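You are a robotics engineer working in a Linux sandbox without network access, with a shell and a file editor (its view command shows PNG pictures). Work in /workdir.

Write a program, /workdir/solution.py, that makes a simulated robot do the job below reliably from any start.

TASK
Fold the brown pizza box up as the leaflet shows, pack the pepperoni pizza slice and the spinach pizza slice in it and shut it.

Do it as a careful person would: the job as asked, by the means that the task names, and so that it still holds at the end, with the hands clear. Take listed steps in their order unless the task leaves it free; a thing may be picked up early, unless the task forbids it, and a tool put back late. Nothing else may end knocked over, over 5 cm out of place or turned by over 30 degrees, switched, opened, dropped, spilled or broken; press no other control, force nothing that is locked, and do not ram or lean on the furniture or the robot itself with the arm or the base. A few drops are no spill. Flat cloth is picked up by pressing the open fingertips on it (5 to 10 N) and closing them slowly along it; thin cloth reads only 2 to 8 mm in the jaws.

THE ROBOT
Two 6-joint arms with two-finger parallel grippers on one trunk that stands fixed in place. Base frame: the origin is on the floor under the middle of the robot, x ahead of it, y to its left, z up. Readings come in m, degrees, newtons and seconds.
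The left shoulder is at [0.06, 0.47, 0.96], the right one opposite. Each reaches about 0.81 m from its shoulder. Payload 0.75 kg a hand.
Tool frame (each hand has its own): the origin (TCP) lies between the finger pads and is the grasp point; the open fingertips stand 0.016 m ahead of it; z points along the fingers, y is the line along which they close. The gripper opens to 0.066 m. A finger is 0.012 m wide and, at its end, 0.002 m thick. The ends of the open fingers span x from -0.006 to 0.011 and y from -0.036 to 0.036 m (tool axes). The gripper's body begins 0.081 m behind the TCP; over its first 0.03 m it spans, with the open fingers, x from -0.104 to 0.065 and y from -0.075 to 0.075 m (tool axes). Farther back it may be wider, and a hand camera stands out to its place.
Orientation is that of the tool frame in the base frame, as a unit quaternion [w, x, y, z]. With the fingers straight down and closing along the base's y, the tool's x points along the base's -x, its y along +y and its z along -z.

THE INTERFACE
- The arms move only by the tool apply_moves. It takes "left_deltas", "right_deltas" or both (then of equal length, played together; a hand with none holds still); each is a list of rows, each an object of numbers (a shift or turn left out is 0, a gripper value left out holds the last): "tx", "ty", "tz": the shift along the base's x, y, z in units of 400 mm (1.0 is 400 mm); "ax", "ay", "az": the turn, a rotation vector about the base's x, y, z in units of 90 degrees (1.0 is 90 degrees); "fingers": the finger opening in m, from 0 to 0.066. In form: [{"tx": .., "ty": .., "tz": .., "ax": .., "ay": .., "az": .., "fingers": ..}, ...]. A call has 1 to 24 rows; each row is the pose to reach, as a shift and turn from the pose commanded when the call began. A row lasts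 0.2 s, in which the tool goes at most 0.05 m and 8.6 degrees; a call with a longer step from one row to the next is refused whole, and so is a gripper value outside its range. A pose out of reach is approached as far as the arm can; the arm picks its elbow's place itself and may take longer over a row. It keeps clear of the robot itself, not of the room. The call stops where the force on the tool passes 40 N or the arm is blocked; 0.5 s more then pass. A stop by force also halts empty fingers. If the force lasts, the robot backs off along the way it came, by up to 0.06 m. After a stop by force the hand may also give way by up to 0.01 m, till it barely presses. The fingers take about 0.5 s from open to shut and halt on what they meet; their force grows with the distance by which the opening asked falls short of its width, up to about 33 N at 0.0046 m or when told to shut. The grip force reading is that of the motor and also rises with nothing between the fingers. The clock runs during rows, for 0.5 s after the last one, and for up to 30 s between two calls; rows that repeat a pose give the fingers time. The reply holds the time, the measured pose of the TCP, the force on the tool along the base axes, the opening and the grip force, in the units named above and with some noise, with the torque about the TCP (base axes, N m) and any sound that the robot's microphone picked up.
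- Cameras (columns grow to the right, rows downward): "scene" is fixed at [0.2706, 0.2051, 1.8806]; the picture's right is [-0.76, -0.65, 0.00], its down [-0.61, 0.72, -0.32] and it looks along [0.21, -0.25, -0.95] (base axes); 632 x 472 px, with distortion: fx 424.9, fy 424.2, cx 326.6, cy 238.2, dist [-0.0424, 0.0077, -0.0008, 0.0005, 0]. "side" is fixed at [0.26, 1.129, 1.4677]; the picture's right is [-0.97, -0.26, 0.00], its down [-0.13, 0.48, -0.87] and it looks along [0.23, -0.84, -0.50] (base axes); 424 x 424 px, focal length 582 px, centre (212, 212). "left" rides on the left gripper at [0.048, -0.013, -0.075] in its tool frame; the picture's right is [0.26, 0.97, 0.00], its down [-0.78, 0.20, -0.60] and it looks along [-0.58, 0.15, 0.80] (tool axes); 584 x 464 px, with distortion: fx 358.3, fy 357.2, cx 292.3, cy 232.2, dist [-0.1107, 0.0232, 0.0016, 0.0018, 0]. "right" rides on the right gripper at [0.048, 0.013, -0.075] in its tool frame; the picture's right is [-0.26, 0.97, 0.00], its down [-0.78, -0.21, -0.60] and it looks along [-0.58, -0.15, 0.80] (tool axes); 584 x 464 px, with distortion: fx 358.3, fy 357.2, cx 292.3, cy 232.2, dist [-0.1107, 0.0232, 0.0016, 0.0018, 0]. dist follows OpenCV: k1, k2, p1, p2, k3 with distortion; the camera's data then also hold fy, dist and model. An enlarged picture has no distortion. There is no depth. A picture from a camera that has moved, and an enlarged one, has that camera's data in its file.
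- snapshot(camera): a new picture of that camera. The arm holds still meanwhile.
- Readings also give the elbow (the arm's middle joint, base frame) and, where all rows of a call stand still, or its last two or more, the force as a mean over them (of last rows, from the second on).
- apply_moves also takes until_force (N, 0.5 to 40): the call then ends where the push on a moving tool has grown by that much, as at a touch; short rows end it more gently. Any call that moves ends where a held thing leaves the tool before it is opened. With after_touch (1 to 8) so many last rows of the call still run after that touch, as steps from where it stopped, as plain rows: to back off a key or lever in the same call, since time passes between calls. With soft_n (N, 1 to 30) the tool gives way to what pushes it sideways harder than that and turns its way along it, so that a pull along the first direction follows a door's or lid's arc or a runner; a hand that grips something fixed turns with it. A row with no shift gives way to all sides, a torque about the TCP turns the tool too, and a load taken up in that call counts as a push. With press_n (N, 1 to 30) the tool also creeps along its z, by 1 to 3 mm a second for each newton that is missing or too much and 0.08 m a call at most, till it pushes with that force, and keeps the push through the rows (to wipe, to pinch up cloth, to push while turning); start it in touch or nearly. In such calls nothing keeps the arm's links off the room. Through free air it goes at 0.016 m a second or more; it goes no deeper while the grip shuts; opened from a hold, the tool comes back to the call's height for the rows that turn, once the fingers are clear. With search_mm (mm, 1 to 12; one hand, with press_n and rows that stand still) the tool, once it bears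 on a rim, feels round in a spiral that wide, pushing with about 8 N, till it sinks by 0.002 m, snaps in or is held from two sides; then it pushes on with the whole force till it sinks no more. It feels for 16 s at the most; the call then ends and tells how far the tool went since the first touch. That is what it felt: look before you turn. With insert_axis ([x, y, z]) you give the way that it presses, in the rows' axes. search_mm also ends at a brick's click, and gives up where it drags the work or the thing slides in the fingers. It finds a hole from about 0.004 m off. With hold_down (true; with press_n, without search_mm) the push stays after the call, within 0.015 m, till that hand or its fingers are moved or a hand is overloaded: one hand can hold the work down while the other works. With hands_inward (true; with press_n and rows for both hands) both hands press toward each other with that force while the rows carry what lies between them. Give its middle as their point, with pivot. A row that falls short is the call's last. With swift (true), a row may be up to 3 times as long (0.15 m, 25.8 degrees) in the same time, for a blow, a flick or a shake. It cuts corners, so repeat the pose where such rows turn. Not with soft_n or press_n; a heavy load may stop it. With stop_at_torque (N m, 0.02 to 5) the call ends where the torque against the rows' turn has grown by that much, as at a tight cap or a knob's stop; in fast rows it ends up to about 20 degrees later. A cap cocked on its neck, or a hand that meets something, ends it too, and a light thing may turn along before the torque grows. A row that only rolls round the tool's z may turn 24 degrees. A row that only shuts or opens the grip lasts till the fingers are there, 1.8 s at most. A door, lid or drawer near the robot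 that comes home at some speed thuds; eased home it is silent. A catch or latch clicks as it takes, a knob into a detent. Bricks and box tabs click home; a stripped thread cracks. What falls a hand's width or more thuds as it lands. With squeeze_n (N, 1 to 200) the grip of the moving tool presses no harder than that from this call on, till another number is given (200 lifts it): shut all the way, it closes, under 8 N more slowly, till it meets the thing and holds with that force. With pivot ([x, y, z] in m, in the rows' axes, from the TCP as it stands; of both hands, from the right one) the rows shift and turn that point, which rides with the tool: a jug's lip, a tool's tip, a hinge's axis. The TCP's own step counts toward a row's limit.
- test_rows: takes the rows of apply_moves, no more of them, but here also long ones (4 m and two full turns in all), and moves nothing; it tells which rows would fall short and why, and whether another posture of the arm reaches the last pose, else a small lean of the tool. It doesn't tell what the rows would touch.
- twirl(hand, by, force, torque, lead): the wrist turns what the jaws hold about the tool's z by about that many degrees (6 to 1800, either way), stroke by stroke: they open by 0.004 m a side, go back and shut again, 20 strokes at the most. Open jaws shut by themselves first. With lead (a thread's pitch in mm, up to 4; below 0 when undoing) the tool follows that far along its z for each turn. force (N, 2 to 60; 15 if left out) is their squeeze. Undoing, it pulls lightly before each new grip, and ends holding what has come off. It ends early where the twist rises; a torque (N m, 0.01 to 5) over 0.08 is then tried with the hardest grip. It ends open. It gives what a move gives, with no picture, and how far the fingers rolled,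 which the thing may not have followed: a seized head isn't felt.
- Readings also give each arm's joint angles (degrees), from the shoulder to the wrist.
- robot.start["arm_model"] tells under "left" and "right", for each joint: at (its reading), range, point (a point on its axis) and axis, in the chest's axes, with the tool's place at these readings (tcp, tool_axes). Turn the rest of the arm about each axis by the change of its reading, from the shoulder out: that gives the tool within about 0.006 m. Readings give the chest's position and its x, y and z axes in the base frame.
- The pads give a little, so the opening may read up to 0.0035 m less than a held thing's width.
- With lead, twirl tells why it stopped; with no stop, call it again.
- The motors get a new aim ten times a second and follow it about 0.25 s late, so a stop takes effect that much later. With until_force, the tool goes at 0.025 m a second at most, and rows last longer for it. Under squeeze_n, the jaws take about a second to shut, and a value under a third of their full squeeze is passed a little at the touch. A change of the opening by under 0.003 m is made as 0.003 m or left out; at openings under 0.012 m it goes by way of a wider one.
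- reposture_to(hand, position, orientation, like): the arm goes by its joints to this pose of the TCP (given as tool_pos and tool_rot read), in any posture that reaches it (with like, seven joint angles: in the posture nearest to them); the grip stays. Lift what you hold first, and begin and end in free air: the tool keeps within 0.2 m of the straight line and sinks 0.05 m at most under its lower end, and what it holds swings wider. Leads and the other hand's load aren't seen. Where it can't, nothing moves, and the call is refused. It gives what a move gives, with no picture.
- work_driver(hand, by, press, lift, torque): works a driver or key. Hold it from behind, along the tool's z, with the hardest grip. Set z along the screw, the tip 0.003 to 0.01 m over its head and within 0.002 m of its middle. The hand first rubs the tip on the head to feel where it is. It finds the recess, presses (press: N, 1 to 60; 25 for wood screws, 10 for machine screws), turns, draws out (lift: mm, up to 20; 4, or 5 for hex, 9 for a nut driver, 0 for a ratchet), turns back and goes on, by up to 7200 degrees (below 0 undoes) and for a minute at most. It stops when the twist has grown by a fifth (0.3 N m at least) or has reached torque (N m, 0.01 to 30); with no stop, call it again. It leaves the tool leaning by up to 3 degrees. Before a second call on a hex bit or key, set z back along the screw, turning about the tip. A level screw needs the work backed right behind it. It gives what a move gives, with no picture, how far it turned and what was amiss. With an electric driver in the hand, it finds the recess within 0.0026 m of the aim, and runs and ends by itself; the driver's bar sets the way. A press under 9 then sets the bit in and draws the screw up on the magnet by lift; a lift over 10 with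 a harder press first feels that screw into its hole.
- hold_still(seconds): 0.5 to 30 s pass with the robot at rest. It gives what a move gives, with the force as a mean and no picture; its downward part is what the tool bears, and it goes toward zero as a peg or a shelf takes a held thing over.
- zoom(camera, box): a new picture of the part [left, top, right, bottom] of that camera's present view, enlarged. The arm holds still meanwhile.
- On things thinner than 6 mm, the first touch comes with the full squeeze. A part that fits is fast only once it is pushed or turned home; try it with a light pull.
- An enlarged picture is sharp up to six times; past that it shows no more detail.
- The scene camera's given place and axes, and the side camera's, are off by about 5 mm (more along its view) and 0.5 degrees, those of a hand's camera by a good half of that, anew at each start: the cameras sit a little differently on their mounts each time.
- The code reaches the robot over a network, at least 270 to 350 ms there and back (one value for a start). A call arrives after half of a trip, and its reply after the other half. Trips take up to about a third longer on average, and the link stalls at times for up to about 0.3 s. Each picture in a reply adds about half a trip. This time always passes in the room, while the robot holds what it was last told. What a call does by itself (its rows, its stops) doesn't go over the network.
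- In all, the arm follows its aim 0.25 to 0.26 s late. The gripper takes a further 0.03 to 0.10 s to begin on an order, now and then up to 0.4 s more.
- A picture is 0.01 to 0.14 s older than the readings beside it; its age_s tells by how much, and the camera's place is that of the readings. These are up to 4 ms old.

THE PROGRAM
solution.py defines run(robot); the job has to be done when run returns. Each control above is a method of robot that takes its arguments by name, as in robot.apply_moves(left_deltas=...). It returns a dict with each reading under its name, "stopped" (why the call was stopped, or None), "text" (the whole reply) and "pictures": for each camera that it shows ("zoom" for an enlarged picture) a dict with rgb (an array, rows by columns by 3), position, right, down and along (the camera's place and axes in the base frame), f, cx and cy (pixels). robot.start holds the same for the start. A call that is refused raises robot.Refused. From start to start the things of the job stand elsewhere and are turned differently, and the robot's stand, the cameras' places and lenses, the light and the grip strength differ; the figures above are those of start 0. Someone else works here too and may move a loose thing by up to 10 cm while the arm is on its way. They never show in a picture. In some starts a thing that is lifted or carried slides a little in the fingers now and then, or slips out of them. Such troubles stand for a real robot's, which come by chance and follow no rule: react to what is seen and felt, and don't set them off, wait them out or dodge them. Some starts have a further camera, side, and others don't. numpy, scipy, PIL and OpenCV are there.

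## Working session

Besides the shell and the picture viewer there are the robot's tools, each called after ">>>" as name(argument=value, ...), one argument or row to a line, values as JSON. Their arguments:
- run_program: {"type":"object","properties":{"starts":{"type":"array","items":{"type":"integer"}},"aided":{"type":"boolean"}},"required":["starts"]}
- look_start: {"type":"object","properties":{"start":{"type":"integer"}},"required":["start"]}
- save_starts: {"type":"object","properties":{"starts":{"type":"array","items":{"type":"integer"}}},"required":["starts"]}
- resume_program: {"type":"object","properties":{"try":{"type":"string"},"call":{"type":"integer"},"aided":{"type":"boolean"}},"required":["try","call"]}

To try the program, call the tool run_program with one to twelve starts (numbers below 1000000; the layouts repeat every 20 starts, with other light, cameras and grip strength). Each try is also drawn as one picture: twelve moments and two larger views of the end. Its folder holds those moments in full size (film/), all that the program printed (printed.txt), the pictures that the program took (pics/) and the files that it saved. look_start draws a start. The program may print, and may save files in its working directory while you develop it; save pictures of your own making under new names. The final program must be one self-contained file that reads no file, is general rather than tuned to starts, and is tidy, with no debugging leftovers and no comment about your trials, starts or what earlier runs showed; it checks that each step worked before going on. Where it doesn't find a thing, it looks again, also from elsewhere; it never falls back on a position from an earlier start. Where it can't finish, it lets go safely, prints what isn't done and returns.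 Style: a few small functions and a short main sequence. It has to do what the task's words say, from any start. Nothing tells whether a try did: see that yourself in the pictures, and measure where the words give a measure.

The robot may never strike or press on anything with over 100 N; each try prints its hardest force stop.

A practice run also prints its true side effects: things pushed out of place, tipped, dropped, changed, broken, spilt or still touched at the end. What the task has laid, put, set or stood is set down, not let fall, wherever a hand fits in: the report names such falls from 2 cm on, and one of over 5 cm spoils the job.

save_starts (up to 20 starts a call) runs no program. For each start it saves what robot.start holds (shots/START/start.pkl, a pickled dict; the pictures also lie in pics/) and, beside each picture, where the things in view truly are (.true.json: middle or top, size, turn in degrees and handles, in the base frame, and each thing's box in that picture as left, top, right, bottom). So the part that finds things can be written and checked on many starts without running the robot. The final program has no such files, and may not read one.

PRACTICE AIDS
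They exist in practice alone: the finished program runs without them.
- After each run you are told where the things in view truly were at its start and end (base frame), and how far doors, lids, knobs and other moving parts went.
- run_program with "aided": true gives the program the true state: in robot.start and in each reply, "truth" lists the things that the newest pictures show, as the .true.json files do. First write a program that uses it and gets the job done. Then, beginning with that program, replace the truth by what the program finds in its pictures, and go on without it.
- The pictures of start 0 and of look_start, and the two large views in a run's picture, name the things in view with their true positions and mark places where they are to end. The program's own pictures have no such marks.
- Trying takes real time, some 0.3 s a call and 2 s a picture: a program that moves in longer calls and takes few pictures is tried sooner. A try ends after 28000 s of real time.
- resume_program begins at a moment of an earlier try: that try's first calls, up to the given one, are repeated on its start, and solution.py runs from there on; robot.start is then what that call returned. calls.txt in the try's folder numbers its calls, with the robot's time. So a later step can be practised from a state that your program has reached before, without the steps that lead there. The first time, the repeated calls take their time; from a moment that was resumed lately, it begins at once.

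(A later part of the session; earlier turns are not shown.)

```bash
cd /workdir; cat dev/e24.py dev/e25.py dev/e27.py dev/e28.py dev/an16.py dev/off2.py dev/mk.sh dev/mock.py dev/dbg.py dev/l.sh dev/mont.py
```

```text
def raise_lid(b, box, hand='left'):
    def path(flip):
        def under(total):
            R, t = box.set(folds={'back wall': min(total, 89), 'lid': max(total - 89, 0)}).place('lid'); el = np.clip(total + 8, 55, 78)
            tool = lean(box, 90, el, False) @ Rz(90 - 90 * flip); depth = .03 * (total < el)
            return at(t + R @ A([109, -312 if depth else -283, -1.5]) / 1000 + depth * tool[:, 2], tool, .066, np.sign(tool[:, 1] @ Rz(box.yaw) @ A([0, -1, 0])))
        p, R, *rest = under(0); away = Rz(box.yaw) @ A([0, -.015, 0])
        return [(p + away - .09 * R[:, 2], R, *rest), (p + away - .003 * UP, R, *rest)], [under(a) for a in range(0, 136, 15)], [under(a) for a in (115, 95, 75, 60)]
    paths = [path(1), path(-1)]
    approach, rising, back = paths[begin(b, hand, *(sum(p, []) for p in paths))]
    b.move(**{hand: approach}, step=.02); show(b); b.snap(hand)
    b.move(**{hand: rising[:3]}, step=.015); show(b); peek(b, box.point(0, -150, 80), .5)
    b.move(**{hand: rising[3:]}, step=.02, hold=15); show(b); peek(b, box.point(0, -100, 80), .5)
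    b.move(**{hand: back}, step=.025); b.move(**{hand: lifted(back[-1], 0, .09)})

def crease(b, box, hand, panel, xy, directions, over, lids=({}, {})):
    """takes a panel of the raised lid by its faces and folds it"""
    def path(along, flip):
        def pose(f, a): return at(*box.set(folds={n: box.folds[n] + f * (v - box.folds[n]) for n, v in lids[0].items()}).hold(panel, a, xy, along, flip))
        return [pose(0, box.folds[panel])] + [pose(min(1, 2 * f), f * over) for f in np.linspace(.1, 1, 10)] + [pose(1 - f, over * (1 - .4 * f)) for f in (.33, .67, 1)]
    path = grasp(b, hand, 200, *(path(along, flip) for along in directions for flip in (1, -1)))
    b.move(**{hand: path[:10]}, degrees=6, step=.02, hold=15); show(b, 'bent'); peek(b, box.point(0, -150, 120), .4)
    b.move(**{hand: path[10:]}, degrees=6, step=.02); release(b, hand, .02); box.folds[panel] = .58 * over

def run(robot):
    b,k=restore(robot,BLOB); box=Box(); box.__dict__=k['box']; box=box.set((.405,.054),-183,{'front wall':90,'wall top':88,'inner wall':92,'left side':89,'right side':89})
    press(b,'right',box.point(-10,10,3),lean(box,-90,55),.045,12)
    raise_lid(b,box); box.folds.update({'back wall':48,'lid':22}); look(b,box); save(b,'s10',box=box.__dict__)
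    for side,j in (('left',1),('right',-1)):
        crease(b,box,'left',side+' lid wing',(j*107,-286),[(-j*s,1) for s in (.25,.45)],115); look(b,box)
    save(b,'s11',box=box.__dict__)
    crease(b,box,'left','lid flap',(35,-339),[(-s,1) for s in (0,.5,1)],120,({'back wall':25,'lid':8},)); look(b,box)
    let_go(b,'right'); park(b,'right'); park(b,'left'); look(b,box); save(b,'s12',box=box.__dict__)
def raise_lid(b, box, hand='left'):
    def path(flip):
        def under(total):
            R, t = box.set(folds={'back wall': min(total, 89), 'lid': max(total - 89, 0)}).place('lid'); el = np.clip(total + 8, 55, 78)
            tool = lean(box, 90, el, False) @ Rz(90 - 90 * flip); depth = .03 * (total < el)
            return at(t + R @ A([109, -312 if depth else -283, -1.5]) / 1000 + depth * tool[:, 2], tool, .066, np.sign(tool[:, 1] @ Rz(box.yaw) @ A([0, -1, 0])))
        p, R, *rest = under(0); away = Rz(box.yaw) @ A([0, -.015, 0])
        return [(p + away - .09 * R[:, 2], R, *rest), (p + away - .003 * UP, R, *rest)], [under(a) for a in range(0, 136, 15)], [under(a) for a in (115, 95, 75, 60)]
    paths = [path(1), path(-1)]
    approach, rising, back = paths[begin(b, hand, *(sum(p, []) for p in paths))]
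    b.move(**{hand: approach}, step=.02); show(b); b.snap(hand)
    b.move(**{hand: rising[:3]}, step=.015); show(b); peek(b, box.point(0, -150, 80), .5)
    b.move(**{hand: rising[3:5]}, step=.02); peek(b, box.point(0, -150, 80), .5); b.move(**{hand: rising[5:]}, step=.02, hold=15); show(b); peek(b, box.point(0, -100, 80), .5)
    b.move(**{hand: back}, step=.025); b.move(**{hand: lifted(back[-1], 0, .09)})

def crease(b, box, hand, panel, xy, directions, over, lids=({}, {})):
    """takes a panel of the raised lid by its faces and folds it"""
    def path(along, flip):
        def pose(f, a): return at(*box.set(folds={n: box.folds[n] + f * (v - box.folds[n]) for n, v in lids[0].items()}).hold(panel, a, xy, along, flip))
        return [pose(0, box.folds[panel])] + [pose(min(1, 2 * f), f * over) for f in np.linspace(.1, 1, 10)] + [pose(1 - f, over * (1 - .4 * f)) for f in (.33, .67, 1)]
    path = grasp(b, hand, 200, *(path(along, flip) for along in directions for flip in (1, -1)))
    b.move(**{hand: path[:10]}, degrees=6, step=.02, hold=15); show(b, 'bent'); peek(b, box.point(0, -150, 120), .4)
    b.move(**{hand: path[10:]}, degrees=6, step=.02); release(b, hand, .02); box.folds[panel] = .58 * over

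def run(robot):
    b,k=restore(robot,BLOB); box=Box(); box.__dict__=k['box']; box=box.set((.405,.054),-183,{'front wall':90,'wall top':88,'inner wall':92,'left side':89,'right side':89})
    press(b,'right',box.point(-15,93,51),lean(box,-90,60),.06,12)
    box.folds['right back ear']=80; fold_ear(b,box,'left','right back ear',168); look(b,box)
    raise_lid(b,box); box.folds.update({'back wall':48,'lid':22}); look(b,box); save(b,'s10',box=box.__dict__)
    for side,j in (('left',1),('right',-1)):
        crease(b,box,'left',side+' lid wing',(j*107,-286),[(-j*s,1) for s in (.25,.45)],115); look(b,box)
    save(b,'s11',box=box.__dict__)
    crease(b,box,'left','lid flap',(35,-339),[(-s,1) for s in (0,.5,1)],120,({'back wall':25,'lid':8},)); look(b,box)
    let_go(b,'right'); park(b,'right'); park(b,'left'); look(b,box); save(b,'s12',box=box.__dict__)
def pack(b, box, centre, az, X):
    def path(el, flip):
        def pose(c, az):
            R = frame(tilt(az, el), flip * Rz(az)[:, 1]); return at(c + R[:, 2] * .005 / -R[2, 2], R)[:2]
        take, put = pose(centre, az), pose(box.point(X, -5, 14), box.yaw - 90)
        return [lifted(take + (.066,), .06), take + (.066,), lifted(take + (None,), .09), lifted(put + (None,), .1), put, lifted(put + (None,), .1)]
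    paths = [path(el, flip) for el in (75, 62, 50) for flip in (1, -1)]
    path = paths[begin(b, 'right', *paths)]
    b.move(right=path[0]); b.snap('right'); b.move(right=path[1], step=.015); show(b, 'down', ['right'])
    b.move(right=(None, None, 0.), options=dict(squeeze_n=4), hold=8); show(b, f'shut {b.right.grip}', ['right'])
    b.move(right=path[2], step=.015, carrying=True); show(b, f'up {b.right.grip}', ['right']); b.snap('right')
    b.move(right=path[3], step=.03, carrying=True); b.snap('right'); b.move(right=path[4], step=.012, carrying=True); show(b, f'put {b.right.grip}', ['right'])
    b.move(right=(None, None, .062), hold=3); b.move(right=path[5], step=.02); print([(t['centre'], t['yaw'], t['tilt']) for n, t in peek(b, box.point(0, 0, 0), .35, 'scene').items() if 'slice' in n])

def swung(box, total):
    """the box with its lid brought round to this angle from lying flat"""
    wall = min(89, box.folds['back wall'] + (total - box.folds['back wall'] - box.folds['lid']) / 2)
    return box.set(folds={'back wall': wall, 'lid': total - wall})

def astride(box, total, j, el, out, flip, clear=0):
    """one finger on the lid and the other on the outside of a wing"""
    R, t = swung(box, total).place('lid'); psi = el + 90 - total; lean = R @ turn([0, -j * 25, 0])
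    tool = frame(lean @ turn([-psi, 0, 0])[:, 2], flip * lean[:, 0])
    return at(t + R @ A([j * (82 + out), -280, 25 - clear - 6 * abs(np.sin(np.radians(psi)))]) / 1000, tool, .062, flip * j)

def tuck_wings(b, box):
    rest = box.folds['back wall'] + box.folds['lid']
    def far(flip):
        pose = lambda T, out, clear=0: astride(box, T, -1, min(45, T - 35), out, flip, clear)
        return [pose(rest, 30, 25)] + [pose(T, 30) for T in np.linspace(rest, 122, 6)], [pose(T, 0) for T in (124, 136, 146, 158)], [pose(158, 15, 10), pose(158, 20, 50)]
    def near(flip):
        def pose(T, out, clear=0):
            R, t = swung(box, T).place('lid'); return at(t + R @ A([83 + out, -280, 25 - clear]) / 1000, lean(box, -130, 50) @ Rz(90 - 90 * flip))
        return [pose(122, 40, 30), pose(122, 30)], [pose(T, 0) for T in (124, 136, 146, 158)], [pose(158, 15, 10), pose(158, 20, 50)]
    paths = [far(1), far(-1)]; left = paths[begin(b, 'left', *(sum(p, []) for p in paths))]
    def tag(): show(b); peek(b, box.point(0, -40, 90), .4); b.zoom('scene', box.point(0, -40, 90), .4)
    b.move(left=left[0][0]); b.snap('left'); b.move(left=left[0], step=.02); tag()
    paths = [near(1), near(-1)]; right = paths[begin(b, 'right', *(sum(p, []) for p in paths))]
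    b.move(right=right[0], step=.02); b.snap('right')
    b.move(left=left[1][0], right=right[1][0], step=.008); tag(); b.snap('right')
    b.move(left=left[1][1:3], right=right[1][1:3], step=.008); tag()
    b.move(left=left[1][3:], right=right[1][3:], step=.008); tag()
    b.move(left=left[2], right=right[2], step=.015); tag()

def run(robot):
    b,k=restore(robot,BLOB); box=Box(); box.__dict__=k['box']; box.folds['back wall']=28
    pack(b,box,A([.537,-.281,.763]),10,-39); pack(b,box,A([.672,-.264,.763]),3,39); park(b,'right'); look(b,box); save(b,'s13',box=box.__dict__)
    tuck_wings(b,box); park(b,'right'); park(b,'left'); look(b,box); save(b,'s14',box=box.__dict__)
def run(robot):
    b=Bot(robot); box=Box(); t=truth(robot.start); box.c,B=boxframe(t); box.yaw=angle_of(B)[2]
    rng=np.random.default_rng(1); data=[]; P=box.c+P0@B.T
    sl=[A(v['centre']) for n,v in t.items() if 'slice' in n]
    for hand in ('right','left'):
        k=1 if hand=='left' else -1; arm=b.arms[hand]; n=0
        cam=A([.048,-k*.013,-.075]); along=unit([-.58,k*.15,.8]); right=unit([k*.26,.97,0]); down=np.cross(along,right)
        while n<(30 if hand=='right' else 26):
            board=hand=='right' and n>=22
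            z=tilt(rng.uniform(0,360),rng.uniform(35,90)); R=frame(z,np.cross(z,rng.normal(size=3)))
            p=A([rng.uniform(.25,.7),rng.uniform(-.45,0) if board else rng.uniform(-.25,.5),rng.uniform(.84,.96)])
            d=((A(sl) if board else P)-p-R@cam)@R@np.c_[right,down,along]; u=d[:,:2]/d[:,2:]; vis=(d[:,2]>.05)&(d[:,2]<.4)&(abs(u[:,0])<.7)&(u[:,1]>-.55)&(u[:,1]<(.1 if board else .3))
            if vis.mean()<(.9 if board else .35) or (p+HULL@R.T)[:,2].min()<.83 or (p+HULL@R.T)[:,0].max()>.68: continue
            path=[(p+.02*rng.normal(size=3)*[1,1,0]+.04*UP,R,.066),(p,R,.066)]
            score,q=arm.posture(path)
            if score<1: continue
            try: begin(b,hand,path); b.move(**{hand:path})
            except robot.Refused as e: print('refused',e); continue
            pic=b.snap(hand); n+=1
            data.append(dict(hand=hand,pic=pic,joints=arm.joints.copy(),raw=arm.raw,play=arm.play.copy(),q=arm.q.copy(),force=arm.force,torque=arm.torque,board=board))
        park(b,hand)
    b.zoom('scene',box.point(0,-85),.75); scene=b.reply['pictures']['zoom']
    pickle.dump(dict(data=data,truth=t,start={k:v for k,v in robot.start.items() if k!='pictures'},scene=scene),open('cal.pkl','wb'))
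exec(open('/workdir/dev/off2.py').read())
def hview(arm,r):
    v=View(r['pic']); p,R,_=arm.chain(r['joints']); v.mount=r['joints'],R.T@(v.p-p),R.T@v.R; place_camera(arm,v); return v
def cal(arm,rs,box):
    arm.flaws=np.zeros(17); sights=[]
    for r in rs:
        v=hview(arm,r); shown=box
        if len(sights)<2: shown=refine(v,search(v,box,.06,range(-9,10,3)),reaches=(16,12))[0]
        fit_flaws(arm,sights+[(v,box,shown)],12); sights.append((v,box,box))
        for reach in (8,4): sh=fit_flaws(arm,sights,reach)
    sh=fit_flaws(arm,sights,2); return sights,sh
for d in sys.argv[1:]:
    D=pickle.load(open(f'/workdir/runs/{d}/cal.pkl','rb')); F=pickle.load(open(f'/workdir/pics/fit_{d}.pkl','rb')); true=Box(*F['c'][:2],angle_of(F['B'])[2])
    v=View(D['scene']); box,sh=refine(v,search(v,true,.05,range(-4,5,2))); p0=v.p; p,Q=fit_scene_camera(v,box); print(d,sh,(p-p0)*1000,angle_of(Q),refine(v,box)[1],(box.point()-true.point())*1000,box.yaw-true.yaw)
    for h in ('right','left'):
        arm=Arm(h,D['start']); rs=[r for r in D['data'] if r['hand']==h and not r['board']]; t0=time.time()
        rs.sort(key=lambda r: r['pic']['along'][2]); rs=rs[:18]
        S,sh=cal(arm,rs,true); ref=arm.flaws.copy(); print(h,ref.round(1),vec(*sh).round(2),round(time.time()-t0))
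        res=np.concatenate([misses(v,b.solids(),edges(v,b,2)) for v,b,_ in S]); print('  res mean',res.mean().round(2),'sd',res.std().round(2))
        pickle.dump(ref,open(f'/workdir/pics/flaws_{d}_{h}.pkl','wb'))
        rng=np.random.default_rng(0); qs=[]
        while len(qs)<30:
            ps=Pose(vec(rng.uniform(.3,.5),rng.uniform(-.15,.1) if h=='right' else rng.uniform(.05,.35),.79),slanted(rng.uniform(0,360),rng.uniform(40,90),rng.uniform(0,360))); q=arm.posture([ps],[])[1]
            if q is not None: qs.append(q)
        def tips(f): arm.flaws=f; return vec(*[p+R[:,2]*TIP for q in qs for p,R,_ in [arm.true(q)]])
        for n in (5,8):
            out=[]
            for k in range(3):
                ix=np.sort(np.r_[rng.integers(4),4+rng.permutation(14)[:n-1]]); cal(arm,[rs[i] for i in ix],true); E=np.linalg.norm(tips(arm.flaws)-tips(ref),axis=1)*1000; out.append(f'{E.mean():.1f}/{E.max():.1f}')
            print('  ',n,out)
import os,sys,glob,json,pickle,time
for _f in ('a_arm','b_box','c_sight'): exec(compile(open(f'/workdir/src/{_f}.py').read(),_f,'exec'))
np.set_printoptions(precision=3,suppress=True,linewidth=200)
def load(f):
    f=f[:-4] if f.endswith('.png') else f
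    pic=json.load(open(f+'.json')); pic['rgb']=cv2.imread(f+'.png')[...,::-1]; return pic
def mont(ims,cols,w,name='/workdir/pics/m.png'):
    h=w*3//4; W=np.zeros((h*-(-len(ims)//cols),w*cols,3),'u1')
    for i,m in enumerate(ims):
        k=min(w/m.shape[1],h/m.shape[0]); m=cv2.resize(m,None,fx=k,fy=k,interpolation=cv2.INTER_AREA if k<1 else cv2.INTER_CUBIC)[:h,:w]
        W[h*(i//cols):h*(i//cols)+m.shape[0],w*(i%cols):w*(i%cols)+m.shape[1]]=m
    cv2.imwrite(name,W[...,::-1])
def draw(v,thing,text=''):
    im=np.ascontiguousarray(np.clip(np.moveaxis(v.rgb,0,2)-8,0,255).astype('u1')); im[v.robot>0,2]=110
    w,n=outline(v,thing)
    for p in v.project(w@np.vstack(thing.solids())): cv2.circle(im,tuple(np.round(p*4).astype(int)),5,(255,0,255),-1,shift=2)
    cv2.putText(im,text,(5,36),0,1.2,(255,255,0),2); return im
def things(s): return {t['name']:t for t in json.load(open(f'/workdir/shots/{s}/pics/000_scene.true.json'))['things']}
#!/bin/bash
# mk.sh [-s RUN/state.pkl] files... -> solution.py
cd /workdir; blob=""
if [ "$1" = "-s" ]; then f=$(ls runs/$2*/$3.pkl | tail -1); blob=$(python3 -c "import base64,zlib;print('BLOB='+repr(base64.b64encode(zlib.compress(open('$f','rb').read())).decode()))"); shift 3; fi
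( cat dev/dbg.py dev/lib.py dev/box.py; echo "$blob"; cat "$@" ) > solution.py; python3 -m py_compile solution.py
#!/usr/bin/env python3
"""kinematic dry run of solution.py (look/peek are no-ops)"""
import os,sys,pickle,builtins,numpy as np
os.chdir('/tmp'); G={'__name__':'sol'}; exec(open('/workdir/solution.py').read(),G)
from scipy.spatial.transform import Rotation
quiet=len(sys.argv)>1 and sys.argv[1]=='q'
G['print']=lambda *a: None if quiet and not str(a[0]).startswith('posture') else builtins.print(*a)
G['look']=lambda *a,**k: None; G['peek']=lambda *a,**k: {}; G['save']=lambda *a,**k: None; G['show']=lambda *a,**k: None
for n in ('sight','calflat','jlog','probe'): G[n]=lambda *a,**k: None
Bot=G["Bot"]; Bot.snap=lambda s,c: None; Bot.zoom=lambda s,*a: None
Bot.touch=lambda s,*a,**k: None
def call(s,name,**k):
    s.calls+=1; s.reply={'stopped':None,'text':''}
    for h,a in s.arms.items():
        if name=='reposture_to' and k['hand']==h:
            a.raw=np.array(k['position']),Rotation.from_quat(np.roll(k['orientation'],-1)).as_matrix(); a.joints=np.delete(k['like'],2); last[h]=a.raw[0]+SPH[:,:3]@a.raw[1].T
        if h+'_deltas' in k:
            a.raw=a.goal[0]-a.shift,a.twist.T@a.goal[1]; a.joints=a.q; a.width=max(a.fingers,.002)
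    return s.reply
Bot.call=call
Arm=G['Arm']; cmd=Arm.command
PARTS=np.array([(x,y,z) for z in(-.081,-.111) for x,y in((.02,.075),(-.02,.075),(.02,-.075),(-.02,-.075),(-.104,.025),(-.104,-.025))]+[(.062,0,-.065),(0,.05,0),(0,-.05,0)]+[(.035*c,.035*d,-.2) for c,d in((1,0),(-1,0),(0,1),(0,-1))])
seen=set()
SPH=np.array([(0,y,-.096,.025) for y in(-.06,-.02,.02,.06)]+[(-.045,0,-.096,.03),(-.08,0,-.096,.03),(.048,0,-.085,.03),(0,0,-.14,.04),(0,0,-.2,.04),(0,0,-.05,.03),(0,0,-.01,.015)])
last={}
def command(s,p,R,push):
    P=p+PARTS@R.T; d=np.maximum(P[:,0]-.18,P[:,2]-.835).min()
    if d<.012 and (k:=(s.name,round(d*200))) not in seen: seen.add(k); builtins.print('NEAR SLAB',s.name,p,round(d*1000))
    last[s.name]=p+SPH[:,:3]@R.T
    if len(last)==2:
        d=(np.linalg.norm(last['left'][:,None]-last['right'],axis=2)-SPH[:,3]-SPH[:,3,None]).min()
        if d<.04 and (k:=('h',round(d*100))) not in seen: seen.add(k); builtins.print('NEAR HAND',s.name,p,round(d*1000))
    return cmd(s,p,R,push)
Arm.command=command
import json
class R: start=pickle.load(open('/workdir/shots/12/start.pkl','rb'))|{'truth':json.load(open('/workdir/shots/12/pics/000_scene.true.json'))['things']}
G['run'](R); builtins.print('mock ok')
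import json, pickle, builtins
_log = open('log.txt', 'w')
def print(*a): builtins.print(*a, file=_log, flush=True)
def truth(r): return {t['name'].replace('brown pizza box ', ''): t for t in r.get('truth', [])}
def angles(r): return {n: t['now'] for n, t in truth(r).items() if 'now' in t}
def short(r): return ' '.join(f"{''.join(w[0] for w in n.split())}={v:.1f}" for n, v in sorted(angles(r).items()) if abs(v) > .5)
def boxframe(t):
    c = A(t['brown pizza box']['centre']); c[2] = 0.74
    return c, Rz(t['brown pizza box']['yaw'] - 180)
def show(b, tag='', hs=('left', 'right')):
    for h in hs:
        a = b.arms[h]; e = -a.error()
        print(f"[{b.calls}] {tag} {h[0]} p{a.pos} err{(e[:3] * 1000).round(1)} r{e[3:].round(1)} F{a.force} w{a.width}")
def peek(b, p, size=.35, cam='side', tag=''):
    b.zoom(cam, p, size); t = truth(b.reply); box = t.get('brown pizza box')
    print(f'[{b.calls}]', tag, short(b.reply), box and (box['centre'], box['yaw'] % 360 - 180, box['tilt']))
    return t
def save(b, name='state', **kw):
    r, b.robot = b.robot, None; rep, b.reply = b.reply, None
    pickle.dump((b.__dict__.copy() | {'arms': {h: a.__dict__ for h, a in b.arms.items()}, 'left': None, 'right': None}, kw), open(f'{name}.pkl', 'wb')); b.robot, b.reply = r, rep
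    print('SAVED', name, 'at call', b.calls)
def restore(robot, blob):
    import base64, zlib
    d, kw = pickle.loads(zlib.decompress(base64.b64decode(blob)))
    b = Bot.__new__(Bot); b.__dict__.update(d); b.robot = robot; b.reply = robot.start
    for h in list(b.arms):
        a = Arm.__new__(Arm); a.__dict__.update(b.arms[h]); b.arms[h] = a; setattr(b, h, a)
    return b, kw
_jl = open('joints.txt', 'w')
def jlog(b, h, last):
    a = b.arms[h]
    if last: builtins.print(json.dumps([b.calls, h, a.q.tolist(), a.solve(*a.cmd, a.q)[0].tolist(), a.joints.tolist(), a.solve(*a.raw, a.q)[0].tolist(), a.play.tolist(), a.width]), file=_jl, flush=True)
#!/bin/bash
cd /workdir; d=$(ls -dt runs/* | head -1); f=$(find $d -name log.txt); if [ -n "$1" ]; then sed -E "s/ ($1)=[-0-9.]+//g" $f; else cat $f; fi
#!/usr/bin/env python3
"""mont.py RUN [cols] [scale] pattern... -> pics/m.png"""
import sys,glob,os
from PIL import Image,ImageDraw
run=sorted(glob.glob(f'/workdir/runs/{sys.argv[1]}*'))[-1] if sys.argv[1]!='last' else sorted(glob.glob('/workdir/runs/*'),key=os.path.getmtime)[-1]
cols=int(sys.argv[2]); w=int(sys.argv[3])
fs=[]
for p in sys.argv[4:] or ['pics/*']:
    fs+=[f for f in sorted(glob.glob(f'{run}/{p}.png')) if '000_' not in f]
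fs=sorted(set(fs))
h=w*3//4; rows=-(-len(fs)//cols)
W=Image.new('RGB',(w*cols,h*rows))
for i,f in enumerate(fs):
    m=Image.open(f).convert('RGB'); k=min(w/m.width,h/m.height); m=m.resize((int(m.width*k),int(m.height*k)),Image.LANCZOS)
    d=ImageDraw.Draw(m); d.rectangle([0,0,90,12],fill=0); d.text((2,0),os.path.basename(f)[:-4],fill=(255,255,0))
    W.paste(m,(w*(i%cols),h*(i//cols)))
W.save('/workdir/pics/m.png'); print(run,len(fs))
```

```bash
cd /workdir; cat dev/lib.py
```

```text
import re
import cv2
import numpy as np
from scipy.ndimage import gaussian_filter, map_coordinates
from scipy.optimize import least_squares
from scipy.spatial.transform import Rotation
np.set_printoptions(precision=4, suppress=True, linewidth=200)

def A(v): return np.array(v, float)
def unit(v): return A(v) / np.linalg.norm(v)
def turn(v): return cv2.Rodrigues(np.radians(A(v)))[0]
def angle_of(R): return np.degrees(Rotation.from_matrix(R).as_rotvec())
def Rz(a): return turn([0, 0, a])
def frame(z, y):
    z = unit(z); y = unit(y - z * (A(y) @ z)); return np.c_[np.cross(y, z), y, z]
def tilt(az, el):
    az, el = np.radians([az, el]); return A([np.cos(el) * np.cos(az), np.cos(el) * np.sin(az), -np.sin(el)])
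DOWN = np.diag([-1., 1, -1])
UP = A([0, 0, 1])
TABLE = 0.74
TIP = 0.016
JOINTS = [0, 1, 3, 4, 5, 6]
SAG = A([0, 2.3, 1.7, 2, 1, 0])
LAG = A([[.12, .15, .35, .2, .22, .15], [0, 1.4, .35, .5, .6, 0]])
STIFF = A([72., 220, 170, 60, 65, 12])

HULL = A([(x, y, z) for z in (-.081, -.111) for x, w in ((.02, .075), (-.02, .075), (-.104, .025)) for y in (w, -w)]
         + [(.062, 0, -.065), (0, .05, 0), (0, -.05, 0), (.035, 0, -.2), (-.035, 0, -.2), (0, .035, -.2), (0, -.035, -.2)])
TRUNK = A([.18, .835])

class Failed(Exception): pass

def at(p, R, f=0., side=0, push=(0, 0, 0)):
    """pose that puts the finger tip (side -1/+1: that finger's pad, 0: middle) at p"""
    return A(p) - R @ A([0, side * f / 2, TIP]), R, f, A(push)

class Arm:
    def __init__(s, name, model, reply):
        s.name = name
        s.axis, s.point, s.zero, s.range = (A(model[k])[JOINTS] for k in ('axis', 'point', 'at', 'range'))
        s.axis /= np.linalg.norm(s.axis, axis=1)[:, None]
        s.point += reply['chest position']
        s.tcp = A(model['tcp']) + reply['chest position'], Rotation.from_matrix(A(model['tool_axes']).T).as_matrix()
        s.shift, s.twist = np.zeros(3), np.eye(3)
        s.read(reply); s.restart()
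        s.fingers = s.width
    def read(s, r):
        n = s.name
        s.raw = A(r[n + '_tool_pos']), Rotation.from_quat(np.roll(r[n + '_tool_rot'], -1)).as_matrix()
        s.joints, s.width = A(r[n + '_joint angles'])[JOINTS], r[n + '_gripper_width']
        s.force, s.torque, s.grip = A(r[n + '_wrist_force']), A(r[n + '_wrist_torque']), r[n + '_grip_force']
    pos = property(lambda s: s.raw[0] + s.shift)
    rot = property(lambda s: s.twist @ s.raw[1])
    def restart(s):
        s.cmd, s.goal, s.q = s.raw, (s.pos, s.rot), s.joints.copy()
        s.play, s.push = np.zeros(6), np.zeros(3)
    def correct(s, shift, twist=np.eye(3)):
        s.shift, s.twist, s.goal = s.shift + shift, twist @ s.twist, (s.goal[0] + shift, twist @ s.goal[1])
    def tip(s, side=0): return s.pos + s.rot @ A([0, side * s.width / 2, TIP])
    def forward(s, q):
        R, t, axes, points = np.eye(3), np.zeros(3), [], []
        for a, p, d in zip(s.axis, s.point, q - s.zero):
            axes.append(R @ a); points.append(R @ p + t)
            Q = turn(a * d); t = t + R @ (p - Q @ p); R = R @ Q
        p = R @ s.tcp[0] + t
        return p, R @ s.tcp[1], np.radians(np.c_[np.cross(axes, p - A(points)), np.degrees(axes)].T)
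    def solve(s, p, R, q):
        w = A([1, 1, 1, .003, .003, .003])
        for _ in range(30):
            p0, R0, J = s.forward(q); e = np.r_[p - p0, angle_of(R @ R0.T)] * w
            if np.linalg.norm(e) < 1e-4: break
            J = J * w[:, None]
            d = np.linalg.solve(J.T @ J + 2e-8 * np.eye(6), J.T @ e)
            J = J * ((q + d > s.range[:, 0]) & (q + d < s.range[:, 1]) | (q > s.range[:, 0]) & (q < s.range[:, 1]))
            d = np.linalg.solve(J.T @ J + 2e-8 * np.eye(6), J.T @ e)
            q = np.clip(q + d * min(1, 20 / max(abs(d).max(), 1e-9)), *s.range.T)
        return q, np.linalg.norm(e)
    def command(s, p, R, push):
        p, R = p - s.shift, s.twist.T @ R
        q, miss = s.solve(p, R, s.q)
        if miss > .002: raise Failed(f'the {s.name} hand does not reach {p.round(3)} {q.round(0)}')
        s.play = np.clip(s.play + (q - s.q) / .15, -1, 1); s.q = q
        J = s.forward(q)[2]; lever = np.degrees(J[2])
        d = J @ (SAG * lever + (LAG[0] + LAG[1] * abs(lever)) * s.play + np.degrees(np.degrees(J[:3].T @ push) / STIFF))
        return p + d[:3], turn(d[3:]) @ R
    def posture(s, path):
        """the joint angles at the start of a path that carry it out with the most room to spare"""
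        poses = [path[0][:2]] + [between(a, b, f) for a, b in zip(path, path[1:]) for n in [int(np.ceil(rows_needed(a, b, .04, 8)))] for f in np.arange(1, n + 1) / n]
        poses = [(p - s.shift, s.twist.T @ R) for p, R in poses]
        wrist = poses[0][0] - .2 * poses[0][1][:, 2] - s.point[1]
        yaw = s.zero[0] + np.degrees(np.arctan2(*wrist[1::-1]) - np.arctan2(-s.axis[1][0], s.axis[1][1])) * s.axis[0][2]
        best = -np.inf, None
        if min(((p + HULL @ R.T)[:, ::2] - TRUNK).max(1).min() for p, R in poses) < .004: return best
        for seed in ((0, 50, -100), (0, 50, 100), (0, -50, -100), (0, -50, 100), (90, 50, 0), (-90, 50, 0), (90, -50, 0), (-90, -50, 0)):
            q, track = np.r_[yaw, 30, 80, seed], []
            for p, R in poses:
                q, miss = s.solve(p, R, q); track.append(q)
                if miss > .0005: break
            else:
                track = A(track)
                room = np.minimum(track - s.range[:, 0], s.range[:, 1] - track).min(0) / [10, 3, 3, 12, 6, 12]
                score = min(room.min(), 25 / (1 + abs(np.diff(track, axis=0, prepend=track[:1])).max()), 2) - abs(track[0] - s.q).sum() / 2000
                if score > best[0]: best = score, track[0]
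        return best
    def delta(s, p, R, fingers):
        row = dict(zip(('tx', 'ty', 'tz', 'ax', 'ay', 'az'), np.r_[(p - s.cmd[0]) / .4, angle_of(R @ s.cmd[1].T) / 90].tolist()))
        return row if fingers is None else row | {'fingers': float(np.clip(fingers, 0, .066))}
    def stiffness(s):
        J = np.degrees(s.forward(s.q)[2][:3])
        return np.linalg.inv(J / STIFF @ J.T)
    def error(s): return np.r_[s.goal[0] - s.pos, angle_of(s.goal[1] @ s.rot.T)]

def between(a, b, f):
    return a[0] + f * (b[0] - a[0]), turn(f * angle_of(b[1] @ a[1].T)) @ a[1]
def rows_needed(a, b, step, degrees):
    return max(np.linalg.norm(b[0] - a[0]) / step, np.linalg.norm(angle_of(b[1] @ a[1].T)) / degrees, 1e-3)

class Bot:
    def __init__(s, robot):
        s.robot, s.reply, s.calls = robot, robot.start, 0
        s.arms = {h: Arm(h, robot.start['arm_model'][h], robot.start) for h in ('left', 'right')}
        s.left, s.right = s.arms['left'], s.arms['right']
        s.cams = {n: dict(p, rgb=None, shape=p['rgb'].shape) for n, p in robot.start['pictures'].items()}
    def call(s, name, **arguments):
        s.reply = getattr(s.robot, name)(**arguments); s.calls += 1
        if 'left_tool_pos' in s.reply:
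            for arm in s.arms.values(): arm.read(s.reply)
        extra = [l for l in s.reply['text'].split('\n') if not l.startswith(('t:', 'stops so far', 'left_', 'right_', 'chest', 'left joints', 'right joints'))]
        extra = [l for l in extra if not l.startswith('stopped')]
        if extra and name == 'apply_moves': print('TEXT', s.calls, extra)
        return s.reply
    def move(s, step=0.035, degrees=6., hold=0, options={}, carrying=False, **paths):
        """paths: hand -> list of (pos, R, fingers, push), played together, waypoint by waypoint"""
        paths = {h: (p if isinstance(p, list) else [p]) for h, p in paths.items()}
        rows = []
        for h in paths: s.arms[h].q = s.arms[h].solve(*s.arms[h].raw, s.arms[h].joints)[0]
        for k in range(max(map(len, paths.values()))):
            legs = {}
            for h, p in paths.items():
                arm = s.arms[h]; now = arm.goal + (arm.fingers, arm.push)
                to = tuple(p[min(k, len(p) - 1)]) + (None,) * 3
                to = tuple(now[i] if to[i] is None else to[i] for i in range(4))
                legs[h] = now, to; arm.goal, arm.fingers, arm.push = (A(to[0]), to[1]), to[2], A(to[3])
            n = int(np.ceil(max(max(rows_needed(a, b, step, degrees), np.linalg.norm(b[3] - a[3]) / 3) for a, b in legs.values())))
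            for f in np.arange(1, n + 1) / n:
                row = {h: s.arms[h].command(*between(a, b, f), a[3] + f * (b[3] - a[3])) + (b[2] if b[2] != a[2] and f * n < 1.5 else None,) for h, (a, b) in legs.items()}
                rows.append(row)
        rows += [{h: r[:2] + (None,) for h, r in rows[-1].items()}] * hold
        return s.play(rows, options, carrying)
    def play(s, rows, options, carrying):
        """sends rows of poses; a stop takes the load off both arms, so the idle one is sent back to its work"""
        idle = {}
        while rows:
            last, part = {h: s.arms[h].cmd for h in rows[0] | idle}, []
            while rows and len(part) < 24:
                row = idle | rows[0]
                n = int(np.ceil(max(rows_needed(last[h], row[h], .047, 8.2) for h in row)))
                last = {h: between(last[h], row[h], 1 / n) + row[h][2:] for h in row}
                part.append(last); rows = rows[n == 1:]
            deltas = {h + '_deltas': [s.arms[h].delta(*row[h]) for row in part] for h in last}
            for h in last: s.arms[h].cmd = last[h][:2]
            stop = s.call('apply_moves', **deltas, **options)['stopped']
            if stop:
                print('STOP', s.calls, stop)
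                if carrying or 'held thing' not in stop:
                    for arm in s.arms.values(): arm.restart()
                    return False
                idle = {h: arm.cmd + (None,) for h, arm in s.arms.items()}
                rows = part[int(re.search(r'\d+', stop)[0]) - 1:] + rows
                for arm in s.arms.values(): arm.cmd = arm.raw
        return True
    reach = move
    def follow(s, hand, path, force, tag=None):
        """keeps to a path against a load, leaning on it as hard as needed but with no more than this force"""
        arm = s.arms[hand]; push = arm.push
        for pose in path:
            for _ in range(3):
                s.move(**{hand: pose[:3] + (push,)}, step=.004)
                push = push + .7 * arm.stiffness() @ arm.error()[:3]
                push *= force / max(force, np.linalg.norm(push))
                if np.linalg.norm(arm.error()[:3]) < .003: break
            if tag: tag(push)
    def travel(s, hand, pose, joints):
        """by the joints to a pose in free air"""
        arm = s.arms[hand]; p, R = pose[0] - arm.shift, arm.twist.T @ pose[1]
        s.call('reposture_to', hand=hand, position=p.tolist(), orientation=np.roll(Rotation.from_matrix(R).as_quat(), 1).tolist(), like=np.insert(joints, 2, 0).tolist())
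        if abs(joints - arm.joints).max() > 5 or s.reply['stopped']: print('TRAVEL', s.calls, hand, joints.round(), arm.joints.round(), s.reply['stopped'])
        arm.play = np.sign(arm.joints - arm.q); arm.cmd, arm.goal, arm.q = (p, R), pose[:2], joints
    def touch(s, hand, height, side=0, limit=.012):
        """lowers the fingertip onto a surface of known height and takes that as the measure of its own"""
        arm = s.arms[hand]; lag = []
        while arm.goal[0][2] - arm.pos[2] + arm.tip(side)[2] > height - limit:
            s.move(**{hand: (arm.goal[0] - .003 * UP,)}, step=.0015)
            lag.append(-arm.error()[2])
            if lag[-1] - min(lag + [.001]) > .0025:
                print('touch', hand, (A(lag) * 1000).round(1), 'off', round((height - arm.tip(side)[2]) * 1000, 1))
                arm.correct((height - arm.tip(side)[2]) * UP)
                return
        raise Failed('felt no surface')
    def snap(s, cam): return s.call('snapshot', camera=cam)['pictures'][cam]
    def zoom(s, cam, p, size):
        pic = s.cams[cam]
        d = A(p) - pic['position']; z = d @ pic['along']
        u = pic['cx'] + pic['f'] * (d @ pic['right']) / z; v = pic['cy'] + pic['f'] * (d @ pic['down']) / z
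        H, W = pic['shape'][:2]; w = min(pic['f'] * size / z / 2, W / 2); h = w * H / W
        u = np.clip(u, w, W - w); v = np.clip(v, h, H - h)
        return s.call('zoom', camera=cam, box=[int(u - w), int(v - h), int(u + w), int(v + h)])['pictures']['zoom']
```

```bash
cd /workdir; ls runs | tail -20; ls runs/045*; ls runs/045*/pics | tail -20; ls runs/045*/film; ls start0/pics; tail -30 runs/045*/log.txt | cut -c1-220
```

```text
035_start12
036_start12
037_start12
038_start12
039_start12
040_start12
041_start12
042_start12
043_start12
044_start12
045_start12
046_start12
047_start12
048_start12
048_start16
048_start3
048_start9
049_start12
050_start3
050_start9
calls.txt
film
film.png
joints.txt
log.txt
pics
printed.txt
s10.pkl
s11.pkl
s12.pkl
solution.py
357_left.json
357_left.png
362_zoom.json
362_zoom.png
366_zoom.json
366_zoom.png
367_zoom.json
367_zoom.png
370_left.json
370_left.png
376_zoom.json
376_zoom.png
380_zoom.json
380_zoom.png
381_zoom.json
381_zoom.png
385_zoom.json
385_zoom.png
386_zoom.json
386_zoom.png
00_450s.png
01_450s.png
02_477s.png
03_477s.png
04_504s.png
05_504s.png
06_533s.png
07_533s.png
08_563s.png
09_563s.png
10_587s.png
11_587s.png
000_left.json
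000_left.png
000_right.json
000_right.png
000_scene.json
000_scene.png
000_side.json
000_side.png
[266]  r p[ 0.4175 -0.0453  0.809 ] err[2.8 2.4 4.1] r[ 0.3 -1.1  1.3] F[-1.6 -1.6 21.1] w0.0603
[267]  bw=90.6 fw=90.4 iw=92.8 lbe=90.1 llw=3.9 ls=89.1 l=42.3 lf=-4.7 rbe=92.8 rlw=0.6 rs=89.2 wt=86.3 ([0.407, 0.056, 0.743], 177.0, 1)
[270]  bw=40.9 fw=90.1 iw=92.7 lbe=87.6 llw=1.5 ls=89.1 l=19.2 lf=-1.1 rbe=92.8 rlw=0.6 rs=89.2 wt=86.4 ([0.407, 0.057, 0.741], 177.0, 0)
[271]  fw=90.1 iw=92.7 lbe=87.6 lfe=89.7 llw=1.5 ls=89.1 l=19.2 lf=-1.1 rbe=92.8 rfe=89.7 rs=89.2 wt=86.4 ([0.407, 0.057, 0.741], 177.0, 0)
SAVED s10 at call 271
[275] down l p[0.3083 0.2732 0.91  ] err[1.  0.1 0.8] r[-0.3 -0.3  0.4] F[2.8 0.  5.3] w0.0561
[276] shut l p[0.3066 0.2732 0.9083] err[-0.7  0.1 -0.9] r[ 0.   0.1 -0.1] F[ 0.  -1.2  0.2] w0.0019
[278] bent l p[0.3406 0.2528 0.9202] err[ 0.7 -0.6  0.7] r[-0.2 -0.2 -1.1] F[-6.   3.1 -0.2] w0.0019
[278] bent r p[ 0.4176 -0.0447  0.8089] err[2.9 3.  4. ] r[ 0.3 -1.5  1.4] F[-0.9 -1.3 19.4] w0.0605
[279]  bw=39.1 fw=89.8 iw=92.7 lbe=87.6 llw=113.2 ls=89.1 l=19.7 lf=-1.1 rbe=92.7 rlw=0.6 rs=89.2 wt=86.5 ([0.407, 0.056, 0.742], 178.0, 0)
[283]  bw=38.9 fw=89.6 iw=92.6 lbe=87.6 llw=64.4 ls=89.1 l=18.7 lf=-1.0 rbe=92.7 rlw=0.6 rs=89.2 wt=86.5 ([0.407, 0.057, 0.741], 178.0, 0)
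[284]  fw=89.6 iw=92.6 lbe=87.6 lfe=89.6 llw=64.4 ls=89.1 l=18.7 lf=-1.0 rbe=92.7 rfe=89.6 rs=89.2 wt=86.5 ([0.407, 0.057, 0.741], 178.0, 0)
[288] down l p[0.5267 0.2711 0.906 ] err[1.3 0.2 1.8] r[-0.3 -0.2  0.2] F[ 3.  -0.1  4.3] w0.0559
[289] shut l p[0.5265 0.2723 0.9035] err[ 1.1  1.4 -0.7] r[ 0.1 -0.2  0.2] F[4.3 0.4 4.6] w0.0019
[291] bent l p[0.4939 0.257  0.9163] err[2.6 2.8 0.8] r[-0.2  0.1  1.7] F[13.8 -3.3 -1.9] w0.0019
[291] bent r p[ 0.4178 -0.0448  0.8087] err[3.1 2.9 3.8] r[ 0.3 -1.6  1.7] F[-1.2 -2.2 20.9] w0.0603
[292]  bw=40.1 fw=89.4 iw=92.6 llw=64.4 ls=89.0 l=16.1 lf=-13.7 rbe=92.7 rfe=89.6 rlw=112.3 rs=89.2 wt=86.5 ([0.406, 0.057, 0.742], 178.0, 1)
[296]  bw=40.8 fw=89.4 iw=92.6 lbe=87.6 ls=89.0 l=15.4 lf=-1.4 rbe=92.7 rfe=89.6 rlw=64.2 rs=89.2 wt=86.6 ([0.406, 0.057, 0.741], 178.0, 0)
[297]  fw=89.4 iw=92.6 lbe=87.6 lfe=89.6 ls=89.0 l=15.4 lf=-1.4 rbe=92.7 rfe=89.6 rlw=64.2 rs=89.2 wt=86.6 ([0.406, 0.057, 0.741], 178.0, 0)
SAVED s11 at call 297
[301] down l p[0.3796 0.3085 0.9473] err[-0.2 -0.1  0.1] r[-0.1 -0.1  0.1] F[1.9 0.  3.4] w0.0559
[302] shut l p[0.3795 0.3086 0.9468] err[-0.3 -0.  -0.4] r[-0.  -0.2 -0. ] F[-5.1  0.7  0.5] w0.0019
[304] bent l p[0.3809 0.3285 0.8745] err[0.5 1.5 0.7] r[-0.  -0.4  0.3] F[-5.7  6.8  4. ] w0.0019
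[304] bent r p[ 0.4178 -0.0444  0.8087] err[3.1 3.3 3.8] r[ 0.3 -1.5  1.5] F[-0.5  0.2 20.4] w0.0605
[305]  bw=16.8 fw=89.4 iw=92.6 llw=64.3 ls=89.0 l=17.8 lf=116.7 rbe=92.7 rfe=89.6 rlw=64.2 rs=89.1 wt=86.6 ([0.406, 0.057, 0.741], 178.0, 0)
[309]  fw=89.4 iw=92.5 lbe=87.6 llw=64.3 ls=89.0 l=18.6 lf=66.8 rbe=92.7 rfe=89.6 rlw=64.2 rs=89.1 wt=86.6 ([0.406, 0.057, 0.741], 178.0, 0)
[310]  fw=89.4 iw=92.5 lfe=89.6 llw=64.3 ls=89.0 l=18.6 lf=66.8 rbe=92.7 rfe=89.6 rlw=64.2 rs=89.1 wt=86.6 ([0.406, 0.057, 0.741], 178.0, 0)
[314]  llw=64.3 l=18.1 lf=66.8 rlw=64.2 ([0.406, 0.057, 0.741], 178.0, 0)
[315]  llw=64.3 l=18.1 lf=66.8 rlw=64.2 ([0.406, 0.057, 0.741], 178.0, 0)
SAVED s12 at call 315
```

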